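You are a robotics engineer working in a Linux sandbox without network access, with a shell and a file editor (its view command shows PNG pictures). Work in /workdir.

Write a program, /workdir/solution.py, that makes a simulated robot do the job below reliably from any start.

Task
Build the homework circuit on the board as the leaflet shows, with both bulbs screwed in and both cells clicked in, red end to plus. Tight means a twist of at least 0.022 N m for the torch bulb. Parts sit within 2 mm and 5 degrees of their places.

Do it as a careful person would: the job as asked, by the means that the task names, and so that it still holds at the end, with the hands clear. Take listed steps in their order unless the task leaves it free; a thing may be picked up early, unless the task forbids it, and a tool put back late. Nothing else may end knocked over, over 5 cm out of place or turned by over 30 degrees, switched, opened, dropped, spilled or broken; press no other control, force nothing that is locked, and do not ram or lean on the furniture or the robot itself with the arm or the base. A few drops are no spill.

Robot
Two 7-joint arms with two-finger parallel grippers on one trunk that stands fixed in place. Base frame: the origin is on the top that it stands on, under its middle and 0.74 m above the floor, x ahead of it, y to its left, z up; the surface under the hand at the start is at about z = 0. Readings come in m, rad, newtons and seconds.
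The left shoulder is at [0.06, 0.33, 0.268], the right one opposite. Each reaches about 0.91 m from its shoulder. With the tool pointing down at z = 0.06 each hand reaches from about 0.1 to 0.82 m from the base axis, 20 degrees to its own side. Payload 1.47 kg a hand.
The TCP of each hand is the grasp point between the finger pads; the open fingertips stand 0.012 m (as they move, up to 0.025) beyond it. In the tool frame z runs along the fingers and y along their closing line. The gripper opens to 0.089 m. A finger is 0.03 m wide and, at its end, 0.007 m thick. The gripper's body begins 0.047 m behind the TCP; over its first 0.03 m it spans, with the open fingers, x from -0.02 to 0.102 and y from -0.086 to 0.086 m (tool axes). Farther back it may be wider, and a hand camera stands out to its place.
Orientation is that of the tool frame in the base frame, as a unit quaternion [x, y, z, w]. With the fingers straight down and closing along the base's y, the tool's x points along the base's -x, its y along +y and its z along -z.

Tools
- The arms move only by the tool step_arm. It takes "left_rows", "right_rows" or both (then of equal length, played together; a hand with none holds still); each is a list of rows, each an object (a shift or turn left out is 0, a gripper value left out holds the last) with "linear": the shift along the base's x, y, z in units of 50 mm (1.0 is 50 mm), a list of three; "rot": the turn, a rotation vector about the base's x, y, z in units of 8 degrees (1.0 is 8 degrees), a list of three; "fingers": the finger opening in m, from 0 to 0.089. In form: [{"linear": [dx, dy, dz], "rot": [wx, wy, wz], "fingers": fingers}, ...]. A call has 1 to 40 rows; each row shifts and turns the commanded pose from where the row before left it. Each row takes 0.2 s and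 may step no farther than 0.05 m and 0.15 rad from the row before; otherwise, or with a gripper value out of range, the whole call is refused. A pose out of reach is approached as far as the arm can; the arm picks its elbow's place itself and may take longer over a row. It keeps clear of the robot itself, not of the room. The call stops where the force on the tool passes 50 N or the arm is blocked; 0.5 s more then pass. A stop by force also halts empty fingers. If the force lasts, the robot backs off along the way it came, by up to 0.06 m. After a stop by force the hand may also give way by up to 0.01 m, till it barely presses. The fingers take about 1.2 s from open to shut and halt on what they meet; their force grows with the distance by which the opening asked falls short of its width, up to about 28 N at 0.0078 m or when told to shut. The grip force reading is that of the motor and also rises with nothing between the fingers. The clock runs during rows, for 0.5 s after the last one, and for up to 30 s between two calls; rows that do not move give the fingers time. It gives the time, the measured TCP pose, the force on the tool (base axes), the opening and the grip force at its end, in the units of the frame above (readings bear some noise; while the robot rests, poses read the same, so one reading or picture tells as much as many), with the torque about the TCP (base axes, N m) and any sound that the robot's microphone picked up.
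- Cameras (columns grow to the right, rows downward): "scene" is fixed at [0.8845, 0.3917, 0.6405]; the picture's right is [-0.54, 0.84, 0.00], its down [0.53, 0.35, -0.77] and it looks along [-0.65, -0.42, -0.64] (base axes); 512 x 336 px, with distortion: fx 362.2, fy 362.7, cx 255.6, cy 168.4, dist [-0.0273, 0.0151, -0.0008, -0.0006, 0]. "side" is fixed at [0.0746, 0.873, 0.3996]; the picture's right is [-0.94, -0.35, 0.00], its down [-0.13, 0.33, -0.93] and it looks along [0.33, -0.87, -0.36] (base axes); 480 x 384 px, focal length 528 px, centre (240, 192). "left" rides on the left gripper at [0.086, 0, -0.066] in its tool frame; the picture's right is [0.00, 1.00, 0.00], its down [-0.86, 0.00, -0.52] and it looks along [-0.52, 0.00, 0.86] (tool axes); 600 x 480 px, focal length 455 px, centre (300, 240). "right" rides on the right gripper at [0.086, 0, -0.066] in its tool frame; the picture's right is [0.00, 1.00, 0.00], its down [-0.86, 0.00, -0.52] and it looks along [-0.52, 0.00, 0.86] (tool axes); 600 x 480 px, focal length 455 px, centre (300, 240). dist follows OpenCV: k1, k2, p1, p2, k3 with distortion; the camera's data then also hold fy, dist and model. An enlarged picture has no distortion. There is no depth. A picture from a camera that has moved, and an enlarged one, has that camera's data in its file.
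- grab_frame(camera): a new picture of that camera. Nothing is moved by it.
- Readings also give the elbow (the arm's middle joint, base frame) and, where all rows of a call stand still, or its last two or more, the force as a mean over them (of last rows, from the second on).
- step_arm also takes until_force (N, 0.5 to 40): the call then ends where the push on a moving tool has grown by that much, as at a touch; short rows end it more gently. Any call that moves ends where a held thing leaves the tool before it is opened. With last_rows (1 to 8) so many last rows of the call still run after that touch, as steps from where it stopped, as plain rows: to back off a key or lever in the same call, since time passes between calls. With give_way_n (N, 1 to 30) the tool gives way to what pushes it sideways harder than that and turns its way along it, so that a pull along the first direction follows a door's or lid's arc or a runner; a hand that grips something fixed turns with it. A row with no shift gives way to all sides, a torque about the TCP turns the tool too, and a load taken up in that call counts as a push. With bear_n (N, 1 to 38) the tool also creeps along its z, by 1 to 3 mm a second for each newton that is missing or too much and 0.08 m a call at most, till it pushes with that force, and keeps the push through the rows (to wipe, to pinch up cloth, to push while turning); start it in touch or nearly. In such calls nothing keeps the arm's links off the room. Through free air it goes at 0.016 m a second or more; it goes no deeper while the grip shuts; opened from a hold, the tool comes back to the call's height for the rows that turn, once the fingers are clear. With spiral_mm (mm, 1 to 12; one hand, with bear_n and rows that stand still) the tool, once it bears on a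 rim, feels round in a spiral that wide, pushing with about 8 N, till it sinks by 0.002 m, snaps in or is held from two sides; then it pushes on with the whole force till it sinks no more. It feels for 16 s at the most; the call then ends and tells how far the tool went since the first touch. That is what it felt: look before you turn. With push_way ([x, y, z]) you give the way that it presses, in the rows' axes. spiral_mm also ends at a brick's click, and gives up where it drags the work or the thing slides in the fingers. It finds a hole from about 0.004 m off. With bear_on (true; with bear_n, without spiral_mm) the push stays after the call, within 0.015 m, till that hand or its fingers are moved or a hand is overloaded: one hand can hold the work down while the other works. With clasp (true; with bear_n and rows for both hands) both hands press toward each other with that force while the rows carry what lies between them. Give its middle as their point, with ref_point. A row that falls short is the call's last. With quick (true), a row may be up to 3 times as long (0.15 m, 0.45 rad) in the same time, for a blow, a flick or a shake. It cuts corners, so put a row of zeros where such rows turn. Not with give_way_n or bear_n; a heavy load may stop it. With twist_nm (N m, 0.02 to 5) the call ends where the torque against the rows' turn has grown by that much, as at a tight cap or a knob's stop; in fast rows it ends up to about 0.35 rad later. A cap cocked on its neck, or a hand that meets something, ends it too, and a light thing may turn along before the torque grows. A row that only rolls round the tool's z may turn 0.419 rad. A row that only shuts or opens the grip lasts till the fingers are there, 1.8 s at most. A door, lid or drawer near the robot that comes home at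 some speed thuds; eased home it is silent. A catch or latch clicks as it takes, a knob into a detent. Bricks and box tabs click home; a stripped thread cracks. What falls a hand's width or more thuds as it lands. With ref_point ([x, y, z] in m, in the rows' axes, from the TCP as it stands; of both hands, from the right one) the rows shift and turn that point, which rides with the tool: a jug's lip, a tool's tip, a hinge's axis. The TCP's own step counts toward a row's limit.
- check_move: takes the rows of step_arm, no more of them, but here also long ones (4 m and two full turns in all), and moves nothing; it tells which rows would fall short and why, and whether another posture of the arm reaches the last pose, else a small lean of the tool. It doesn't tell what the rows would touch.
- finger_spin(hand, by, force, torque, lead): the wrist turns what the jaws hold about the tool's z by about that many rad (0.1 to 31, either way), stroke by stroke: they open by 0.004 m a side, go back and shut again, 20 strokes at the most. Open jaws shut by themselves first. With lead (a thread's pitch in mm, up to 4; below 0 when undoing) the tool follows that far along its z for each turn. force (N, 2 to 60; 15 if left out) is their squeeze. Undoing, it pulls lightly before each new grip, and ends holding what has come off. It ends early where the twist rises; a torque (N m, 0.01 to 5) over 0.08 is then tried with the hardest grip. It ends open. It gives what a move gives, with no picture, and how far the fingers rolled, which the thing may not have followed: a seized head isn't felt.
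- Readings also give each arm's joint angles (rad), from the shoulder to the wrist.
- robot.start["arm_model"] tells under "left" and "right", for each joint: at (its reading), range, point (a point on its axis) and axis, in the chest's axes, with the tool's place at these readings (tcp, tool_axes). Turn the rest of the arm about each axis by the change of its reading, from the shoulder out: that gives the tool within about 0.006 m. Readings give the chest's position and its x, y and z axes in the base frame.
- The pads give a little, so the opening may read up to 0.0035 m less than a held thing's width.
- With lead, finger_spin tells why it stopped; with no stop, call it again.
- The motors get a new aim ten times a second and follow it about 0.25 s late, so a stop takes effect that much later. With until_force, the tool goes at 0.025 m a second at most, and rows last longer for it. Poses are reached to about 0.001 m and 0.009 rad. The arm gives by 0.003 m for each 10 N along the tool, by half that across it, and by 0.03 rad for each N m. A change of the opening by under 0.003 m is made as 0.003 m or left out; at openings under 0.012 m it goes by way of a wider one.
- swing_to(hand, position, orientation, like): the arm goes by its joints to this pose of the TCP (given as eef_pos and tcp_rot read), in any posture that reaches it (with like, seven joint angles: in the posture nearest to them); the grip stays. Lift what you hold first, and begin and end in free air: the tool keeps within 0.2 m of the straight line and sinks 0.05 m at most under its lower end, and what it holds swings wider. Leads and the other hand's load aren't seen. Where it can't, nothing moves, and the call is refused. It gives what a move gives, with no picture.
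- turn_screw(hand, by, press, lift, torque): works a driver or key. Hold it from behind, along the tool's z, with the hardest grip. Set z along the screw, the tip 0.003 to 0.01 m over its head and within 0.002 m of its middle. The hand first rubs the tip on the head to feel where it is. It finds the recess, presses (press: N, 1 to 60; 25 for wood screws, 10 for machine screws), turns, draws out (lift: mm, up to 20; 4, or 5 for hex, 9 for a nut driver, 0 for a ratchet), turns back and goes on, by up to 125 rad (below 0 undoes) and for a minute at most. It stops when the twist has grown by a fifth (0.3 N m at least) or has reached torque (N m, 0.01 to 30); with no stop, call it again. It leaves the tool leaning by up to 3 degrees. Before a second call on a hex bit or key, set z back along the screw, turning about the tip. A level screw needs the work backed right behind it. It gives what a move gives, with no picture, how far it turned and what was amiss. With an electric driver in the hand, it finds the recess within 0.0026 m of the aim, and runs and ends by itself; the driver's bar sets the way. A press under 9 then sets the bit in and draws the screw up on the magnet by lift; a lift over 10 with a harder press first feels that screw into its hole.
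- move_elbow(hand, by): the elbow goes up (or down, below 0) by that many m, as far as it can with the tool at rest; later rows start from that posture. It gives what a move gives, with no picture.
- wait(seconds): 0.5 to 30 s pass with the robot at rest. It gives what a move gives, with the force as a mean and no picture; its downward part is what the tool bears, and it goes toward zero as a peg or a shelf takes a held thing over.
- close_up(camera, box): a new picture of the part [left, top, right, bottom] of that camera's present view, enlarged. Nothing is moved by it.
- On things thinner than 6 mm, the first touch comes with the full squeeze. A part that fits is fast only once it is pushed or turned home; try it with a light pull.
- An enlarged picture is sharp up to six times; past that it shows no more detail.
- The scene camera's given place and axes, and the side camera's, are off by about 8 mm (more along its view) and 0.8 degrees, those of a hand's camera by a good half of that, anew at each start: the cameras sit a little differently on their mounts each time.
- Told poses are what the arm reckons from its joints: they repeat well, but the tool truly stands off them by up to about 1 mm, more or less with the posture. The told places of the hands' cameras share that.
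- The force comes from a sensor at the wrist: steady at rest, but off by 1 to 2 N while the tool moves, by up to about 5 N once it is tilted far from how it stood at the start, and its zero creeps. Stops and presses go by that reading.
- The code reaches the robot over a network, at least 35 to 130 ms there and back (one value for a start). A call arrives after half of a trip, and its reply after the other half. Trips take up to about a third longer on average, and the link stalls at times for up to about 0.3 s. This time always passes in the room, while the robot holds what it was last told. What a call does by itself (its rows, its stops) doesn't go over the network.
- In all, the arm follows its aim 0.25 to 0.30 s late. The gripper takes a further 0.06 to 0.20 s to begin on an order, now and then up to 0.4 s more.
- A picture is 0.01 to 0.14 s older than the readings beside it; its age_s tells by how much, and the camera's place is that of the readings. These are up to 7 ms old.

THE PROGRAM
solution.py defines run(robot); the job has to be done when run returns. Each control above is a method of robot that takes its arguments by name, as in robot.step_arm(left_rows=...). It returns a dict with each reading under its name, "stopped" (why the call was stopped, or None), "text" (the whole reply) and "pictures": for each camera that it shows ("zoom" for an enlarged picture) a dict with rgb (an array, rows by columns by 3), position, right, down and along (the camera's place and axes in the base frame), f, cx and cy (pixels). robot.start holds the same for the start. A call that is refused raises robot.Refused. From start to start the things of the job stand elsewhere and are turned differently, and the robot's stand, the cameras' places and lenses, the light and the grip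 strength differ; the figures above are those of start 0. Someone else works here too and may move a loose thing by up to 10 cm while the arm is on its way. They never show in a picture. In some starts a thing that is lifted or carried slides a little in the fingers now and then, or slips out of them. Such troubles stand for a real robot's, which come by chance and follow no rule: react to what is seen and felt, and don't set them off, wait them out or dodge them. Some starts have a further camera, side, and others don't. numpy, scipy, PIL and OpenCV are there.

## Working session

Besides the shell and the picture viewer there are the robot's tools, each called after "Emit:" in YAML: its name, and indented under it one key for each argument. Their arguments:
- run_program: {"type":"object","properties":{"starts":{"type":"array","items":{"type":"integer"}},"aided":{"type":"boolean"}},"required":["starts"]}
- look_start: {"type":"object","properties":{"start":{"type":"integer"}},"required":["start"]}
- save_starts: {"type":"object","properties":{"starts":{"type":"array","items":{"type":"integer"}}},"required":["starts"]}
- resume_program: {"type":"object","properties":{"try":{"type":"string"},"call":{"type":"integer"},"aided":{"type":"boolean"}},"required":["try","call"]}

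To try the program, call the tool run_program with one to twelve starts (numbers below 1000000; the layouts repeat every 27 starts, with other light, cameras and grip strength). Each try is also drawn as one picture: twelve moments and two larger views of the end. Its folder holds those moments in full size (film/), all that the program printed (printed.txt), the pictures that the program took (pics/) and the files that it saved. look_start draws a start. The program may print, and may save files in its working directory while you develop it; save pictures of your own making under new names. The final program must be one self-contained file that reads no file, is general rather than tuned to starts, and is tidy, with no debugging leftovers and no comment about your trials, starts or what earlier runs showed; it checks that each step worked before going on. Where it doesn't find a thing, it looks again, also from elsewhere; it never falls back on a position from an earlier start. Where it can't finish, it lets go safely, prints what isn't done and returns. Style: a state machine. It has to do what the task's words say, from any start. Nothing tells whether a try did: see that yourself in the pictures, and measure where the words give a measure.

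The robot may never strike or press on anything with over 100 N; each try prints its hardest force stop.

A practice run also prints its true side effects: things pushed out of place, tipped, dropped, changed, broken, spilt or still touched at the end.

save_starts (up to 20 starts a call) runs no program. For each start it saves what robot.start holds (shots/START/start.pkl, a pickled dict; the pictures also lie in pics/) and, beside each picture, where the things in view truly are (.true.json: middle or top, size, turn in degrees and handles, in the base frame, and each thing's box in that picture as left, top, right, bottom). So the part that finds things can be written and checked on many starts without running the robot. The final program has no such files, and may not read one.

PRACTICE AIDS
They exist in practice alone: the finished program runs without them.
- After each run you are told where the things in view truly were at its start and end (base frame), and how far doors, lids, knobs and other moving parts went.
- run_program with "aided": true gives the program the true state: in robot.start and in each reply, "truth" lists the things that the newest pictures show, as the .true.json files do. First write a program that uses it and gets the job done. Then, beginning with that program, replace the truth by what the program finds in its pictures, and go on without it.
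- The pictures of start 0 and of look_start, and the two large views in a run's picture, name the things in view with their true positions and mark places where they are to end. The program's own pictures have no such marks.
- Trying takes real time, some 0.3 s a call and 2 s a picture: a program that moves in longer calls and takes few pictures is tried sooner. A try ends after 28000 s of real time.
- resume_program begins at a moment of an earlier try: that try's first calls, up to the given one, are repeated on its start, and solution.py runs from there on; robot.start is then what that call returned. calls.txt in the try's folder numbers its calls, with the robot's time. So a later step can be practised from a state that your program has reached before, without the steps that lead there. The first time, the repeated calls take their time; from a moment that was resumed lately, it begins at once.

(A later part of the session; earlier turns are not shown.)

```bash
cd /workdir && ls -la && wc -l src/* && ls runs | tail -20 && df -h . | tail -1
```

```text
total 168
drwxr-xr-x   9 agent agent   4096 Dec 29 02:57 .
drwxr-xr-x  22 root  root    4096 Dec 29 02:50 ..
-rwxr-xr-x   1 agent agent    428 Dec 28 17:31 build.sh
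drwxr-xr-x   2 agent agent   4096 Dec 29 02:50 pics
drwxr-xr-x 116 agent agent   4096 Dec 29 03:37 runs
drwxr-xr-x  29 agent agent   4096 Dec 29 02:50 shots
-rw-r--r--   1 agent agent 121556 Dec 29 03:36 solution.py
drwxr-xr-x   2 agent agent   4096 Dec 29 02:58 src
drwxr-xr-x   3 agent agent   4096 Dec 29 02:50 start0
drwxr-xr-x   3 agent agent   4096 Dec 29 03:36 tools
drwxr-xr-x   2 agent agent   4096 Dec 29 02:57 viz
   101 src/a_frames.py
   187 src/b_things.py
   174 src/c_kinematics.py
   133 src/d_views.py
   165 src/e_fit.py
   237 src/f_find.py
   167 src/g_room.py
   240 src/h_arm.py
   324 src/i_plan.py
    82 src/i_shove.py
   166 src/j_scout.py
   377 src/k_job.py
  2353 total
029_start91
029_start95
029_start96
030_start82
031_start108
031_start110
031_start114
031_start115
031_start116
031_start117
031_start119
031_start120
031_start121
031_start122
032_start114
032_start115
032_start117
032_start120
033_start114
033_start117
/dev/vda        252G  5.2G   76G   7% /
```

```bash
cd /workdir && cat src/a_frames.py src/b_things.py src/d_views.py
```

```text
"""Builds the homework circuit: blocks onto their pins, cells into their cradles, bulbs into their sockets.

The hand cameras survey the table and are calibrated on the board. A state machine then takes the parts in the
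leaflet's order. Each part is looked at before it is gripped, measured in the fingers, pushed home under force
control and checked. Lengths are in m, angles in rad, and a pose is a 4 x 4 matrix in the base frame.
"""
import itertools
from collections import Counter
from contextlib import contextmanager
from dataclasses import dataclass, field

import cv2
import numpy as np
from scipy import ndimage
from scipy.sparse.csgraph import dijkstra
from scipy.spatial.transform import Rotation

# ---------------------------------------------------------------------------------------------------------------------
# Frames
# ---------------------------------------------------------------------------------------------------------------------

DEG = np.pi / 180


def frame(position=(0, 0, 0), rotation=np.eye(3)):
    pose = np.eye(4)
    pose[:3, :3] = rotation
    pose[:3, 3] = position
    return pose


def shift(x=0.0, y=0.0, z=0.0):
    return frame((x, y, z))


def turn(x=0.0, y=0.0, z=0.0):
    """The turn with this rotation vector."""
    return frame(rotation=cv2.Rodrigues(np.array([x, y, z], float))[0])


def nudge(six):
    """The pose made of a shift and a rotation vector."""
    return shift(*six[:3]) @ turn(*six[3:])


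def inverse(pose):
    return np.linalg.inv(pose)


def apply(pose, points):
    return np.asarray(points) @ np.swapaxes(pose[..., :3, :3], -1, -2) + pose[..., None, :3, 3]


def rotation_vector(pose):
    return Rotation.from_matrix(pose[:3, :3]).as_rotvec()


def heading(pose):
    return np.arctan2(pose[1, 0], pose[0, 0])


def close_to(a, b, distance, angle):
    return np.linalg.norm(a[:3, 3] - b[:3, 3]) < distance and np.linalg.norm(rotation_vector(inverse(a) @ b)) < angle


def unit(vectors):
    return vectors / np.maximum(np.linalg.norm(vectors, axis=-1, keepdims=True), 1e-12)


def beside(target, bearing, distance, height):
    return target + (distance * np.cos(bearing), distance * np.sin(bearing), height)


@dataclass
class Box:
    pose: np.ndarray
    half: np.ndarray

    @classmethod
    def between(cls, low, high):
        low, high = np.array(low), np.array(high)
        return cls(frame((low + high) / 2), abs(high - low) / 2)

    def moved(self, pose):
        return Box(pose @ self.pose, self.half)

    def corners(self):
        return apply(self.pose, np.array(list(itertools.product((-1, 1), repeat=3))) * self.half)

    def distance(self, points):
        beyond = abs((points - self.pose[:3, 3]) @ self.pose[:3, :3]) - self.half
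        return np.linalg.norm(np.maximum(beyond, 0), axis=-1) + np.minimum(beyond.max(-1), 0)

    def hides(self, points, eye):
        """Which of the points the box hides from the eye."""
        start = (points - self.pose[:3, 3]) @ self.pose[:3, :3]
        way = unit((eye - points) @ self.pose[:3, :3]) + 1e-12
        a, b = (-self.half - start) / way, (self.half - start) / way
        return np.maximum(a, b).min(-1) > np.maximum(np.minimum(a, b).max(-1), 0) + 2e-4


# ---------------------------------------------------------------------------------------------------------------------
# The board and the parts
# ---------------------------------------------------------------------------------------------------------------------
# The board's frame lies in the middle of its top, with x toward the cradles. A part's frame lies in the middle of its
# body or its glass, with x along it: toward a cell's red end and toward a bulb's thread.

BOARD_TOP = 0.012
BOARD_HALF = np.array([0.1, 0.135])
PITCH = 0.07
STRIP_WIDTH = 0.006
STRIP_LENGTH = 0.021
PIN_SIZE = (0.002, 0.01)
CRADLES = ((0.07, 0.0), (0.07, 0.07))
CRADLE_BOXES = [Box.between((x - 0.0095, y - 0.0295, 0), (x + 0.0095, y + 0.0295, 0.0155)) for x, y in CRADLES]
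CRADLE_WALLS = [Box.between((x - 0.0085, y + end * 0.026, 0), (x + 0.0085, y + end * 0.0295, 0.016))
                for x, y in CRADLES for end in (-1, 1)]
BLOCK_HALF = np.array([0.025, 0.009, 0.008])
CELL_RADIUS = 0.007
GLASS_RADIUS = 0.0075
BULB_FOOT = 0.0203
SOCKET_RIM = 0.018
RACK_FLOOR = 0.005


def board_strips():
    """The node and the direction of each brass strip."""
    nodes = [np.array([i, j, 0]) * PITCH for i in (-1, 0, 1) for j in (-1.5, -0.5, 0.5, 1.5)]
    for node, other in itertools.permutations(nodes, 2):
        middle = (node + other)[:2] / 2
        if np.linalg.norm(other - node) < 1.1 * PITCH and not any(np.allclose(middle, place) for place in CRADLES):
            yield node, unit(other - node)


STRIPS = list(board_strips())
PINS = np.array([(node + 0.018 * way)[:2] for node, way in STRIPS])


@dataclass
class Solid:
    """A convex piece of one colour."""
    colour: str
    points: np.ndarray

    def __post_init__(self):
        self.box = Box.between(self.points.min(0), self.points.max(0))


def rod(colour, axis, profile, centre=(0, 0, 0)):
    """A solid of revolution about a part's axis; the profile lists (place along the axis, radius)."""
    rings = [(along, radius * np.cos(a), radius * np.sin(a))
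             for along, radius in profile for a in np.arange(0, 360, 15) * DEG]
    return Solid(colour, np.roll(rings, axis, axis=1) + centre)


def block(colour, *fittings):
    eyelets = [rod("brass", 2, [(BLOCK_HALF[2], 0.0042)], (x, 0, 0)) for x in (-0.017, 0.017)]
    return [Solid(colour, Box(np.eye(4), BLOCK_HALF).corners()), *fittings, *eyelets]


SOLIDS = {
    "switch": block("red", rod("pale", 2, [(0.008, 0.0075), (0.011, 0.0075)]),
                    rod("pale", 2, [(0.011, 0.005), (0.018, 0.005), (0.019, 0.0045)])),
    "resistor": block("green", rod("pale", 0, [(-0.009, 0.0032), (0.009, 0.0032)], (0, 0, 0.0114))),
    "holder": block("yellow", rod("brass", 2, [(0.008, 0.007), (SOCKET_RIM, 0.007)])),
    "link": block("blue"),
    "cell": [rod("blue", 0, [(-0.025, CELL_RADIUS), (0.0098, CELL_RADIUS)]),
             rod("red", 0, [(0.0098, 0.0072), (0.023, 0.0072)])],
    "bulb": [rod("pale", 0, [(-0.0087, 0.0045), (-0.008, 0.0062), (-0.0068, 0.0072), (-0.005, GLASS_RADIUS),
                             (0.005, GLASS_RADIUS), (0.009, 0.0048)]),
             rod("pale", 0, [(0.009, 0.0045), (0.0194, 0.0045), (BULB_FOOT, 0.0036)])],
}
ROUND = ("cell", "bulb")

# The points of each part that the pads may meet.
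BODIES = {kind: np.concatenate([solid.points for solid in solids]) for kind, solids in SOLIDS.items()}
BODIES["cell"] = rod("blue", 0, [(-0.025, CELL_RADIUS), (0.025, CELL_RADIUS)]).points


def extent(kind):
    """The box round a part, in its own frame."""
    return Box.between(BODIES[kind].min(0), BODIES[kind].max(0))


def covering_balls(kind, pose):
    """Balls (x, y, z, radius) that cover a part at this pose."""
    span = extent(kind)
    radius = span.half[1:].max()
    centres = [(x, 0, 0) for x in np.linspace(-1, 1, 5) * (span.half[0] - 0.7 * radius)]
    return np.insert(apply(pose @ span.pose, centres), 3, radius, axis=1)


def resting(kind, pose):
    """The pose moved up or down till the part touches the table."""
    return shift(z=-apply(pose, BODIES[kind])[:, 2].min()) @ pose


def lyings(kind):
    """How a part may lie on the table: the right way up, on its ends, on its sides, upside down."""
    if kind == "bulb":
        return [shift(z=0.0072) @ turn(y=-3 * DEG)]
    rolls = () if kind == "cell" else (90, -90, 180)
    turns = [turn(y=pitch * DEG) for pitch in (0, 90, -90)] + [turn(x=roll * DEG) for roll in rolls]
    return [resting(kind, pose) for pose in turns]


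LYINGS = {kind: lyings(kind) for kind in SOLIDS}


@dataclass(eq=False)
class Part:
    kind: str
    pose: np.ndarray

    def boxes(self):
        return [solid.box.moved(self.pose) for solid in SOLIDS[self.kind] if solid.box.half.min() > 1e-4]

    @property
    def lying(self):
        """The way to lie on the table that is nearest to how the part lies."""
        return max(LYINGS[self.kind], key=lambda lying: lying[2, :3] @ self.pose[2, :3])

    @property
    def tipped(self):
        return self.lying is not LYINGS[self.kind][0]

    @property
    def raised(self):
        return (self.pose - self.lying)[2, 3] > 0.65 * RACK_FLOOR

    @property
    def bed(self):
        """The frame of what the part lies on, at the part's middle. A bulb's is level, however the bulb is tilted."""
        bed = turn(z=heading(self.pose)) if self.kind == "bulb" else self.pose @ inverse(self.lying)
        return frame(self.pose[:3, 3], bed[:3, :3])

    def laying(self):
        """The way in which the part gets onto the table if it is laid there as it lies on its bed."""
        return resting(self.kind, inverse(self.bed) @ self.pose)

    def body(self):
        return apply(self.pose, BODIES[self.kind])

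    def flattened(self):
        """The part's pose if it lay flat on the table."""
        return shift(*self.pose[:2, 3]) @ turn(z=heading(self.pose @ inverse(self.lying))) @ self.lying

    def lies_flat(self):
        """Whether the part lies about flat on the table, or seems to lie even lower."""
        span, flat = extent(self.kind), self.flattened()
        pose = shift(z=max((flat - self.pose)[2, 3], 0)) @ self.pose
        return abs(span.moved(flat).corners() - span.moved(pose).corners()).max() < 0.0025


@dataclass(eq=False)
class Slot:
    """A place of the circuit.

    It has the leaflet's step, its part's final pose in the board's frame, and the height above that pose at which the
    part comes to rest before it is clicked or screwed home.
    """
    step: int
    kind: str
    pose: np.ndarray
    entry: float = 0.0
    part: Part = None
    done: bool = False

    def __str__(self):
        return f"the {self.kind} at ({self.pose[0, 3]:.3f}, {self.pose[1, 3]:.3f}) on the board"


def circuit():
    """The places in the order of the leaflet's steps."""
    along_x, along_y = np.eye(4), turn(z=-90 * DEG)
    blocks = [(2, "switch", 0.07, -0.07, along_y), (2, "resistor", -0.035, -0.035, along_x),
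              (2, "holder", 0, 0, along_y), (2, "holder", -0.07, 0, along_y),
              (3, "link", 0.035, 0.105, along_x), (3, "link", 0, 0.07, along_y), (3, "link", -0.035, 0.035, along_x),
              (3, "link", 0, -0.07, along_y), (3, "link", 0.035, -0.105, along_x)]
    return ([Slot(step, kind, shift(x, y, BLOCK_HALF[2]) @ way) for step, kind, x, y, way in blocks]
            + [Slot(4, "cell", shift(x, y, 0.011) @ along_y, 0.0055) for x, y in CRADLES]
            + [Slot(4, "bulb", shift(x, y, 0.016 + BULB_FOOT) @ turn(y=90 * DEG), 0.004)
               for _, kind, x, y, _ in blocks if kind == "holder"])


NEEDED = Counter(slot.kind for slot in circuit())


# ---------------------------------------------------------------------------------------------------------------------
# Pictures and the board in them
# ---------------------------------------------------------------------------------------------------------------------


@dataclass
class Camera:
    """What is learnt about a camera.

    The mount is its told pose on the tool and the offset is how it sits off that pose. The drift is how far its arm
    stands off all told poses, and the gains balance its colours.
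    """
    offset: np.ndarray = field(default_factory=np.eye(4).copy)
    gains: np.ndarray = field(default_factory=np.ones(3, np.float32).copy)
    mount: np.ndarray = field(default_factory=CAMERA_MOUNT.copy)
    drift: np.ndarray = field(default_factory=np.eye(4).copy)
    readings: int = 0

    def note_mount(self, mount):
        self.readings += 1
        self.mount[:3, 3] += (mount - self.mount)[:3, 3] / self.readings


class View:
    def __init__(self, picture, camera, gap=None):
        self.rgb = np.asarray(picture["rgb"], np.uint8)
        self.told = frame(picture["position"], np.array([picture["right"], picture["down"], picture["along"]]).T)
        self.told[:3, :3] = Rotation.from_matrix(self.told[:3, :3]).as_matrix()
        self.lens = np.diag([picture["f"], picture["f"], 1.0])
        self.lens[:2, 2] = picture["cx"] - 0.5, picture["cy"] - 0.5
        self.size = np.array(self.rgb.shape[1::-1])
        self.camera, self.gap = camera, gap

    @property
    def pose(self):
        return self.camera.drift @ self.told @ self.camera.offset

    @property
    def eye(self):
        return self.pose[:3, 3]

    @property
    def tool(self):
        return self.camera.drift @ self.told @ inverse(self.camera.mount)

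    def fingers(self):
        return [] if self.gap is None else [box.moved(self.tool) for box in finger_boxes(self.gap)]

    def colours(self):
        return self.rgb * self.camera.gains

    def project(self, points, pose=None):
        pose = self.pose if pose is None else pose
        rays = (points - pose[:3, 3]) @ pose[:3, :3] @ self.lens.T
        return rays[..., :2] / np.maximum(rays[..., 2:], 1e-4)

    def pixels(self, length, pose):
        """How many pixels a length spans at a thing's distance."""
        return length * self.lens[0, 0] / np.linalg.norm(pose[:3, 3] - self.eye)

    def shows(self, pixels, border=0):
        return ((pixels >= border) & (pixels <= self.size - 1 - border)).all(-1)

    def at(self, pixels):
        """The colours at those of the pixels that lie in the picture."""
        columns, rows = np.round(pixels[self.shows(pixels)]).astype(int).T
        return self.rgb[rows, columns].astype(np.float32)

    def on_level(self, pixels, height):
        """The points at this height that the pixels show."""
        rays = np.insert(np.asarray(pixels, float), 2, 1, axis=-1) @ inverse(self.lens).T @ self.pose[:3, :3].T
        return self.eye + rays * (height - self.eye[2]) / np.minimum(rays[..., 2:], -1e-6)

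    def plan(self, image, origin, step, shape, height, blank=0):
        """The image laid onto a level grid whose rows run along x and whose columns run along y."""
        grid = np.array([[0, step, origin[0]], [step, 0, origin[1]], [0, 0, height], [0, 0, 1]])
        warp = self.lens @ (inverse(self.pose) @ grid)[:3]
        flat = cv2.warpPerspective(image, warp, tuple(shape[::-1]), flags=cv2.INTER_LINEAR | cv2.WARP_INVERSE_MAP,
                                   borderValue=blank)
        flat[np.add.outer(np.arange(shape[0]) * warp[2, 1], np.arange(shape[1]) * warp[2, 0]) < -warp[2, 2]] = blank
        return flat


def silhouettes(view, boxes, margin):
    mask = np.zeros(view.rgb.shape[:2], np.uint8)
    for box in boxes:
        corners = Box(box.pose, box.half + margin).corners()
        if ((corners - view.eye) @ view.pose[:3, 2]).min() > 0.01:
            cv2.fillConvexPoly(mask, cv2.convexHull(np.round(view.project(corners)).astype(np.int32)), 1)
    return mask > 0


def board_template(step, yaw):
    """The board as its blue light shows it, on a grid like that of View.plan."""
    fine = step / 3
    image = np.full((3 * (2 * int(0.175 / step) + 1),) * 2, 0.15, np.float32)

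    def paint(box, value):
        corners = box.moved(turn(z=yaw)).corners()[:, 1::-1] / fine + (len(image) - 1) / 2
        cv2.fillConvexPoly(image, cv2.convexHull(np.round(corners).astype(np.int32)), value)

    paint(Box(np.eye(4), np.append(BOARD_HALF, 0)), 1.0)
    for node, way in STRIPS:
        across = np.cross((0, 0, 1), way) * STRIP_WIDTH / 2
        paint(Box.between(node - across, node + way * STRIP_LENGTH + across), 0.2)
    for box in CRADLE_BOXES:
        paint(box, 0.0)
    return cv2.resize(image, None, fx=1 / 3, fy=1 / 3, interpolation=cv2.INTER_AREA)


def find_board(view, near=None):
    """The board's rough pose in a view and how well it matches, searched everywhere or near a known pose."""
    level = BOARD_TOP if near is None else near[2, 3]
    if near is None:
        step, origin, span, yaws = 0.004, np.array([-0.15, -1.0]), (1.1, 2.0), np.arange(-180, 180, 4) * DEG
    else:
        step, origin, span, yaws = 0.002, near[:2, 3] - 0.24, (0.48, 0.48), heading(near) + np.arange(-6, 7) * DEG
    flat = view.plan(view.rgb[..., 2].astype(np.float32), origin, step, (np.array(span) / step).astype(int), level)

    def detail(image):
        return image - cv2.GaussianBlur(image, None, 0.012 / step)

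    flat, best = detail(flat), (None, -1.0)
    flat[::2, ::2] += 0.5
    for yaw in yaws:
        template = detail(board_template(step, yaw))
        _, score, _, corner = cv2.minMaxLoc(cv2.matchTemplate(flat, template, cv2.TM_CCOEFF_NORMED))
        if score > best[1]:
            x, y = origin + (np.array(corner[::-1]) + len(template) // 2) * step
            best = (shift(x, y, level) @ turn(z=yaw), score)
    return best
```

```bash
cd /workdir && cat src/e_fit.py src/f_find.py
```

```text
# ---------------------------------------------------------------------------------------------------------------------
# Fitting shapes to the edges in pictures
# ---------------------------------------------------------------------------------------------------------------------

EDGE_STEP = 0.5

# How far a hand's camera may sit off its mount, an arm off all its told poses, and the hand off a single one.
MOUNT_SPREAD = [0.0035, 0.0035, 0.007] + [0.4 * DEG] * 3
DRIFT_SPREAD = [0.0015] * 2
HAND_SPREAD = [0.0005] * 3 + [0.15 * DEG] * 3


@dataclass
class Edges:
    """Points of a model, and the lines in a view on which they were found."""
    view: View
    points: np.ndarray
    normals: np.ndarray
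    lines: np.ndarray
    sought: int

    def misses(self, pose, camera=None):
        return (self.view.project(apply(pose, self.points), camera) * self.normals).sum(-1) - self.lines


def seek_edges(view, pose, points, tangents, inward, reach, strength, hiders=()):
    """Looks across the model's edges, as far as the reach, for the strongest step in the picture."""
    places = apply(pose, points)
    pixels = view.project(places)
    along = unit(view.project(apply(pose, points + 1e-4 * tangents)) - pixels)
    normals = along[:, ::-1] * (1, -1)
    normals *= np.where(((view.project(apply(pose, inward)) - pixels) * normals).sum(-1) > 0, -1, 1)[:, None]
    radius = int(max(2.0, view.pixels(reach, pose)) / EDGE_STEP) + 8
    seen = view.shows(pixels, 5)
    for box in [*view.fingers(), *hiders]:
        seen &= ~box.hides(places, view.eye)
    points, pixels, normals = points[seen], pixels[seen], normals[seen]
    if not seen.any():
        return Edges(view, points, normals, np.zeros(0), 0)
    offsets = np.arange(-radius, radius + 1) * EDGE_STEP
    across = (pixels[:, None] + offsets[:, None] * normals[:, None]).astype(np.float32)
    aside = (normals[:, None, ::-1] * (1, -1)).astype(np.float32)
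    profile = sum(cv2.remap(view.rgb, across + k * aside, None, cv2.INTER_LINEAR, borderMode=cv2.BORDER_REPLICATE)
                  .astype(np.float32) for k in (-1, 0, 1)) / 3 * view.camera.gains
    steps = strength(profile) * np.exp(-0.7 * (offsets / (radius * EDGE_STEP)) ** 2)
    peak = steps[:, 7:-7].argmax(1) + 7
    before, best, after = (steps[np.arange(len(peak)), peak + k] for k in (-1, 0, 1))
    found = (best > 1) & (best >= np.maximum(before, after))
    offset = offsets[peak] + EDGE_STEP * 0.5 * (before - after) / np.minimum(before - 2 * best + after, -1e-6)
    return Edges(view, points[found], normals[found], ((pixels * normals).sum(-1) + offset)[found], len(points))


def slope(profile):
    return ndimage.gaussian_filter1d(profile, 1.5, axis=1, order=1) / EDGE_STEP


def solve(misses, start, spread, scale, weight):
    """Robust least squares for unknowns that are expected within the spread about zero."""
    unknowns = np.array(start, float)
    for _ in range(5):
        miss = misses(unknowns)
        if not len(miss):
            break
        slopes = np.stack([(misses(unknowns + step) - miss) / 1e-6 for step in np.eye(len(unknowns)) * 1e-6], 1)
        weights = weight / (1 + (miss / scale) ** 2) ** 2
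        firmness = 1 / np.asarray(spread) ** 2
        unknowns -= np.linalg.solve((slopes.T * weights) @ slopes + np.diag(firmness),
                                    (slopes.T * weights) @ miss + firmness * unknowns)
    return unknowns


@dataclass
class Fit:
    pose: np.ndarray
    edges: list

    def hits(self):
        return np.array([(abs(edges.misses(self.pose)) < max(1.5, edges.view.pixels(0.0004, self.pose))).sum()
                         for edges in self.edges])

    def shares(self):
        return self.hits() / np.maximum([edges.sought for edges in self.edges], 20)

    @property
    def share(self):
        """How much of what should be in sight was found where it should be."""
        return self.hits().sum() / max(sum(edges.sought for edges in self.edges), 20)


def settle(seek, views, pose, spread, reaches):
    """Moves a pose, within the spread along and about its own axes, till the model lies on the views' edges."""
    unknowns, found = np.zeros(6), []
    for reach in reaches:
        found = [seek(view, pose @ nudge(unknowns), reach) for view in views]
        pixels = max(view.pixels(reach, pose) for view in views)

        def misses(trial):
            moved = pose @ nudge(trial)
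            return np.concatenate([edges.misses(moved) for edges in found])

        count = sum(len(edges.lines) for edges in found)
        unknowns = solve(misses, unknowns, spread, max(pixels, 1.5), 100 / max(count, 100))
    return Fit(pose @ nudge(unknowns), found)


def strip_edges():
    """Points on the strips' long edges, with the edge's direction and a point inside."""
    return np.array([(node + along * way + side * STRIP_WIDTH / 2 * np.cross((0, 0, 1), way), way, node + along * way)
                     for node, way in STRIPS for along in np.linspace(0.007, 0.014, 4) for side in (-1, 1)])


STRIP_EDGES = np.swapaxes(strip_edges(), 0, 1)


def fit_board(view, pose, spread, reaches, hiders=()):
    hiders = [*hiders, *(box.moved(pose) for box in CRADLE_BOXES)]

    def brass_to_board(profile):
        return slope(profile[..., 2]) / (0.04 * profile[..., 2].max(1, keepdims=True) + 2)

    def seek(view, pose, reach):
        return seek_edges(view, pose, *STRIP_EDGES, reach, brass_to_board, hiders)

    return settle(seek, [view], pose, spread, reaches)


def sight_board(view, rough):
    """The board's fit in a far view, where it may show well off the rough pose, or None."""
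    matches = [find_board(view, shift(z=lift) @ rough) for lift in (-0.014, 0, 0.014)]
    pose, score = max(matches, key=lambda match: match[1])
    fit = fit_board(view, pose, [0.005] * 3 + [0.02] * 3, (0.005, 0.003, 0.002))
    return fit if score > 0.4 and fit.share > 0.7 else None


def calibrate(fits):
    """Finds the board's pose, and each camera's offset, drift and colour balance, from fits of the board."""
    found = [fit.edges[0] for fit in fits]
    cameras = list({id(edges.view.camera): edges.view.camera for edges in found}.values())
    middle = shift(*np.median([fit.pose[:2, 3] for fit in fits], axis=0), BOARD_TOP) @ turn(z=heading(fits[0].pose))

    def misses(unknowns):
        place, mounts, hands = np.split(unknowns, [3, 3 + 8 * len(cameras)])
        board = middle @ shift(*place[:2]) @ turn(z=place[2])
        for camera, eight in zip(cameras, mounts.reshape(-1, 8)):
            camera.offset, camera.drift = nudge(eight[:6]), shift(*eight[6:])
        tools = [edges.view.tool @ nudge(six) for edges, six in zip(found, hands.reshape(-1, 6))]
        return np.concatenate([edges.misses(board, tool @ edges.view.camera.mount @ edges.view.camera.offset)
                               for edges, tool in zip(found, tools)])

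    spread = [0.1] * 3 + (MOUNT_SPREAD + DRIFT_SPREAD) * len(cameras) + HAND_SPREAD * len(found)
    unknowns = np.zeros(len(spread))
    for scale in (50, 1.5):
        unknowns = solve(misses, unknowns, spread, scale, 4)
    misses(unknowns)
    if abs(unknowns / spread).max() > 7:
        raise Trouble("the views of the board disagree")
    board = middle @ shift(*unknowns[:2]) @ turn(z=unknowns[2])
    bare = apply(board, [(x, y, 0) for x in (-0.035, 0.035) for y in (-0.07, 0, 0.07)])
    for camera in cameras:
        views = [edges.view for edges in found if edges.view.camera is camera]
        tints = np.concatenate([view.at(view.project(bare)) for view in views])
        camera.gains = (1 / np.median(tints / tints[:, 1:2].clip(1), axis=0)).astype(np.float32)
    return board


# ---------------------------------------------------------------------------------------------------------------------
# Finding the parts
# ---------------------------------------------------------------------------------------------------------------------

# For each colour, the hues in degrees and the saturations at which it begins, is full, stays full and ends.
COLOURS = {
    "red": ((-35, -20, 9, 16), (0.35, 0.55, 1, 2)),
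    "wood": ((8, 15, 30, 35), (0.3, 0.42, 0.84, 0.95)),
    "brass": ((22, 28, 40, 44), (0.35, 0.55, 1, 2)),
    "yellow": ((37, 42, 70, 85), (0.25, 0.45, 1, 2)),
    "green": ((70, 95, 160, 180), (0.2, 0.4, 1, 2)),
    "blue": ((185, 200, 245, 270), (0.2, 0.4, 1, 2)),
    "pale": ((-62, -61, 301, 302), (-1, 0, 0.35, 0.58)),
}

# How far a fit may move a part along and about its own axes.
LYING_SPREAD = np.array([0.01, 0.01, 0.01, 0.01, 0.1, 0.3])
TUMBLED_SPREAD = np.array([0.005] * 3 + [0.2] * 3)

# Points (x, y) on a block's long faces: plain ones, and those of its holes and of the fitting on its top.
PLAIN_SPOTS = [(-0.023, 0), (0.023, 0), *itertools.product((-0.011, 0.011), (-0.0055, 0.0055))]
MARK_SPOTS = [(-0.017, 0), (0.017, 0), (-0.004, 0), (0.004, 0)]
FACE_MARKS = {0: (1, 1, 1, 1), 90: (0, 0, 0, 0), 180: (1, 1, 0, 0), 270: (0, 0, 0, 0)}


def likeness(colours, name):
    """How much balanced colours are of the named one, from 0 to 1."""
    hue, saturation, value = cv2.split(cv2.cvtColor(colours, cv2.COLOR_RGB2HSV))
    hues, saturations = COLOURS[name]
    return (np.interp((hue + 60) % 360 - 60, hues, (0, 1, 1, 0))
            * np.interp(saturation * value / (value + 6), saturations, (0, 1, 1, 0)))


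def outline(solid, view, pose):
    """Points on a solid's outline in a view, with the outline's direction there."""
    pixels = view.project(apply(pose, solid.points))
    hull = cv2.convexHull(pixels.astype(np.float32), returnPoints=False)[:, 0]
    ahead = np.roll(hull, -1)
    lengths = np.linalg.norm(pixels[ahead] - pixels[hull], axis=1) + 1e-9
    count = int(np.linalg.norm(solid.box.half) / 0.0005) + 4
    marks = (np.arange(count) + 0.5) / count * lengths.sum()
    side = np.searchsorted(lengths.cumsum(), marks)
    sides = (solid.points[ahead] - solid.points[hull])[side]
    points = solid.points[ahead][side] - sides * ((lengths.cumsum()[side] - marks) / lengths[side])[:, None]
    return points, unit(sides), np.ptp(pixels, axis=0).max()


def fit_part(kind, views, pose, spread, reaches, hiders=()):
    def seek(view, pose, reach):
        found = []
        for solid in SOLIDS[kind]:
            def out_of_colour(profile):
                like = likeness(profile, solid.colour)
                step = np.linalg.norm(slope(profile), axis=-1) * 60 / (profile.max((1, 2))[:, None] + 40)
                inside, outside = np.roll(like, 4, 1), np.roll(like, -4, 1)
                return step * inside * (1 - (0.7 if solid.colour == "pale" else 0.95) * outside)

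            points, tangents, size = outline(solid, view, pose)
            if size > 14 or kind in ROUND or not found:
                others = [other.box.moved(pose) for other in SOLIDS[kind] if other is not solid]
                found.append(seek_edges(view, pose, points, tangents, solid.box.pose[None, :3, 3], reach, out_of_colour,
                                        [*others, *hiders]))
        return Edges(view, *(np.concatenate([getattr(edges, name) for edges in found])
                             for name in ("points", "normals", "lines")), sum(edges.sought for edges in found))

    return settle(seek, views, pose, spread, reaches)


def masks(view, colour):
    """Where a colour shows. What is pale comes in two: bright like a bulb's glass, and grey like its thread."""
    mask = likeness(view.colours(), colour) > 0.5
    if colour != "pale":
        return [mask]
    value = view.rgb.max(-1) * mask
    brightest = np.maximum(cv2.dilate(value, np.ones((25, 25))), 100)
    return [value > 0.75 * brightest, (value > 0.25 * brightest) & (value < 0.75 * brightest)]


def patches(view, colour, height, known):
    """The level poses of the patches of a colour that have about the size of a part or of a bulb's piece."""
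    least, most = (60, 500) if colour == "pale" else (130, 2600)
    for mask in masks(view, colour):
        mask = cv2.morphologyEx((mask & ~silhouettes(view, known, 0.001)).astype(np.uint8), cv2.MORPH_OPEN,
                                np.ones((3, 3)))
        mask = cv2.morphologyEx(mask, cv2.MORPH_CLOSE, np.ones((3, 3)))
        for contour in cv2.findContours(mask, cv2.RETR_LIST, cv2.CHAIN_APPROX_SIMPLE)[0]:
            if cv2.contourArea(contour, oriented=True) > -40:
                continue
            hull = view.on_level(cv2.convexHull(contour)[:, 0], height)[:, :2] * 1000
            moments = cv2.moments(hull.astype(np.float32))
            if least < moments["m00"] < most and np.ptp(hull, axis=0).max() < 1.7 * np.sqrt(most):
                yaw = 0.5 * np.arctan2(2 * moments["mu11"], moments["mu20"] - moments["mu02"])
                yield shift(*np.array([moments["m10"], moments["m01"]]) / moments["m00"] / 1000) @ turn(z=yaw)


def filled(kind, view, pose, hiders=()):
    """How far a part's body shows its colours where it is thought to be, from 0 to 1."""
    shares, values = [], []
    for solid in SOLIDS[kind][:2 if kind in ROUND else 1]:
        middle = solid.box.pose[:3, 3]
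        rim = outline(solid, view, pose)[0]
        points = apply(pose, np.concatenate([middle + share * (rim - middle) for share in (0.45, 0.75)]))
        for box in [*view.fingers(), *hiders, *(other.box.moved(pose) for other in SOLIDS[kind] if other is not solid)]:
            points = points[~box.hides(points, view.eye)]
        colours = view.at(view.project(points)) * view.camera.gains
        if len(colours) > 5:
            shares.append(likeness(colours[None], solid.colour).mean() / (0.85 if kind == "bulb" else 0.65))
            values.append(np.median(colours))
    if kind == "bulb" and len(values) == 2 and abs(pose[2, 0]) < 0.5:
        shares.append(np.interp(values[1] / (values[0] + 1), (0.85, 0.95), (1, 0)))
    return min(1.0, min(shares, default=0))


def sureness(kind, fit, hiders=()):
    """For each view of a fit, how well the part's outline and its colour show there."""
    return fit.shares() * [filled(kind, edges.view, fit.pose, hiders) for edges in fit.edges]


def level_spread(pose, aside=0.01, up=0.0001, tilt=0.001):
    """The spread for a fit that may move and turn a part on the level, but hardly lift or tilt it."""
    upright = np.arange(3) == abs(pose[2, :3]).argmax()
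    return np.append(np.where(upright, up, aside), np.where(upright, 0.3, tilt))


def fit_lying(kind, views, patch, hiders):
    """The fit of a part that lies the right way up at a patch of its first colour in the first view, or None."""
    if kind == "bulb":
        places = [turn(z=way) @ shift(back) for way in np.arange(0, 360, 30) * DEG for back in (0, -0.0145)]
    else:
        places = [turn(z=way) @ shift(0.007) for way in (0, np.pi)] if kind == "cell" else [np.eye(4)]
    guesses = [patch @ place @ LYINGS[kind][0] for place in places]
    shown = np.array([filled(kind, views[0], guess, hiders) for guess in guesses])
    fits = [fit_part(kind, views[:1], guesses[index], level_spread(patch), (0.008, 0.004, 0.0015), hiders)
            for index in (-shown).argsort()[:4] if shown[index] > max(0.3, shown.max() - 0.4)]
    best = max(fits, key=lambda fit: sureness(kind, fit, hiders)[0], default=None)
    if best is None or sureness(kind, best, hiders)[0] < 0.5:
        return None
    return fit_part(kind, views, best.pose, LYING_SPREAD, (0.006, 0.004, 0.002, 0.002), hiders)


def marked(fit, hiders):
    """How well the marks on a block's faces agree with the way up of its fit, from 0 to 1."""
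    agreed = total = 1e-3
    for (roll, marks), edges in itertools.product(FACE_MARKS.items(), fit.edges):
        view, face = edges.view, fit.pose @ turn(x=roll * DEG) @ shift(z=BLOCK_HALF[1 if roll % 180 else 2])
        points = apply(face, np.insert(MARK_SPOTS + PLAIN_SPOTS, 2, 0, axis=1))
        weights = np.full(len(points), max(view.pixels(unit(view.eye - face[:3, 3]) @ face[:3, 2], face) - 250, 0))
        for box in [*view.fingers(), *hiders]:
            weights[box.hides(points, view.eye)] = 0
        colours = view.at(view.project(points))
        if len(colours) == len(points) and weights[4:].astype(bool).sum() > 2:
            plain = np.median(colours[4:][weights[4:] > 0], axis=0)
            contrast = np.linalg.norm(colours[:4] - plain, axis=1) / (np.linalg.norm(plain) + 5)
            agreed += weights[:4] @ (1 - abs(np.interp(contrast, (0.1, 0.4), (0, 1)) - marks))
            total += weights[:4].sum()
    return agreed / total


def fit_rolled(kind, views, pose, hiders):
    """The fit of a part whose length lies about as in this pose, but whose way up is not known."""
    reaches = (0.004, 0.002, 0.001)
    if kind in ROUND:
        return fit_part(kind, views, pose, TUMBLED_SPREAD * (1, 1, 1, 0.01, 1, 1), reaches, hiders)
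    fits = [fit_part(kind, views, pose @ turn(x=roll * DEG), TUMBLED_SPREAD, reaches, hiders) for roll in (0, 30, 60)]
    pose = max(fits, key=lambda fit: fit.share).pose
    fits = [fit_part(kind, views, pose @ turn(x=roll * DEG), TUMBLED_SPREAD, reaches[1:], hiders)
            for roll in FACE_MARKS]
    return max(fits, key=lambda fit: fit.share + 3 * marked(fit, hiders))


def fit_tumbled(kind, views, patch, hiders):
    """The fit of a part that lies anyhow at a patch of its first colour in the first view, or None.

    Guesses at its middle and direction are bred till it lies within its colours in all the views.
    """
    solids, dice = SOLIDS[kind][:2 if kind in ROUND else 1], np.random.default_rng(0)
    cores = [[(x, *(solid.box.half[1:].min() - 0.0015) * np.array([np.cos(a), np.sin(a)]))
              for x in solid.box.pose[0, 3] + np.linspace(-1, 1, 5) * (solid.box.half[0] - 0.0015)
              for a in np.arange(0, 360, 60) * DEG] for solid in solids]
    maps = []
    for view, (solid, core) in itertools.product(views, zip(solids, cores)):
        closing = np.ones((int(view.pixels(0.008, patch)) + 1,) * 2)
        like = cv2.morphologyEx(likeness(view.colours(), solid.colour), cv2.MORPH_CLOSE, closing)
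        like[silhouettes(view, [*view.fingers(), *hiders], 0.001)] = 0.5
        maps.append((view, cv2.blur(like, closing[::2, ::2].shape), core))

    def poses(guesses):
        along = unit(guesses[:, 3:])
        across = unit(np.cross((0, 1e-6, 1), along))
        found = np.tile(np.eye(4), (len(guesses), 1, 1))
        found[:, :3] = np.stack([along, across, np.cross(along, across), guesses[:, :3]], -1)
        return found

    middles = views[0].on_level(views[0].project(patch[:3, 3] + (0, 0, 0.008)), dice.uniform(0.007, 0.04, (600, 1)))
    guesses = np.hstack([middles, unit(dice.normal(size=(600, 3)))])
    for stir in np.geomspace(1, 0.1, 8):
        guesses = guesses + stir * dice.normal(size=guesses.shape) * np.repeat((0.005, 0.25), 3)
        scores = np.mean([ndimage.map_coordinates(like, view.project(apply(poses(guesses), core)).T[::-1], order=0,
                                                  cval=0.5).mean(0) for view, like, core in maps], axis=0)
        guesses = guesses[np.repeat((-scores).argsort()[:40], 15)]
    return fit_rolled(kind, views, poses(guesses[:1])[0], hiders) if scores.max() > 0.6 else None


def seen_part(kind, fit, hiders):
    """How surely the views show a fitted part (0 unless two of them do), and that part."""
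    part, best = Part(kind, fit.pose), np.sort(np.append(sureness(kind, fit, hiders), (0, 0)))[::-1][:3]
    if part.lies_flat():
        part.pose = part.flattened()
    return best[1] * (0.003 < fit.pose[2, 3] < 0.06), best.mean(), part


def find_parts(kind, count, views, known, level, fit_at, least):
    """So many parts of a kind, outside the known boxes, that two views show at least so surely; the surest first."""
    def taken(place, parts):
        return any(box.distance(place) < 0.003 for box in known + [box for part in parts for box in part.boxes()])

    found, certain = [], []
    for view, patch in ((view, patch) for view in views
                        for patch in patches(view, SOLIDS[kind][0].colour, level + 0.008, known)):
        if len(certain) == count:
            break
        middle = patch[:3, 3] + (0, 0, level + 0.008)
        others = [other for other in views if other is not view and other.shows(other.project(middle), 15)]
        hiders = [box for box in known if box.distance(middle) < 0.07]
        fit = not taken(middle, certain) and fit_at(kind, [view, *others], shift(z=level) @ patch, hiders)
        if fit:
            second, mean, part = seen_part(kind, fit, hiders)
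            if second > least and not taken(part.pose[:3, 3], certain):
                found.append((mean, part))
                certain += [part] * int(mean > 0.9)
    parts = []
    for _, part in sorted(found, key=lambda item: -item[0]):
        if not taken(part.pose[:3, 3], parts):
            parts.append(part)
    return parts[:count]
```

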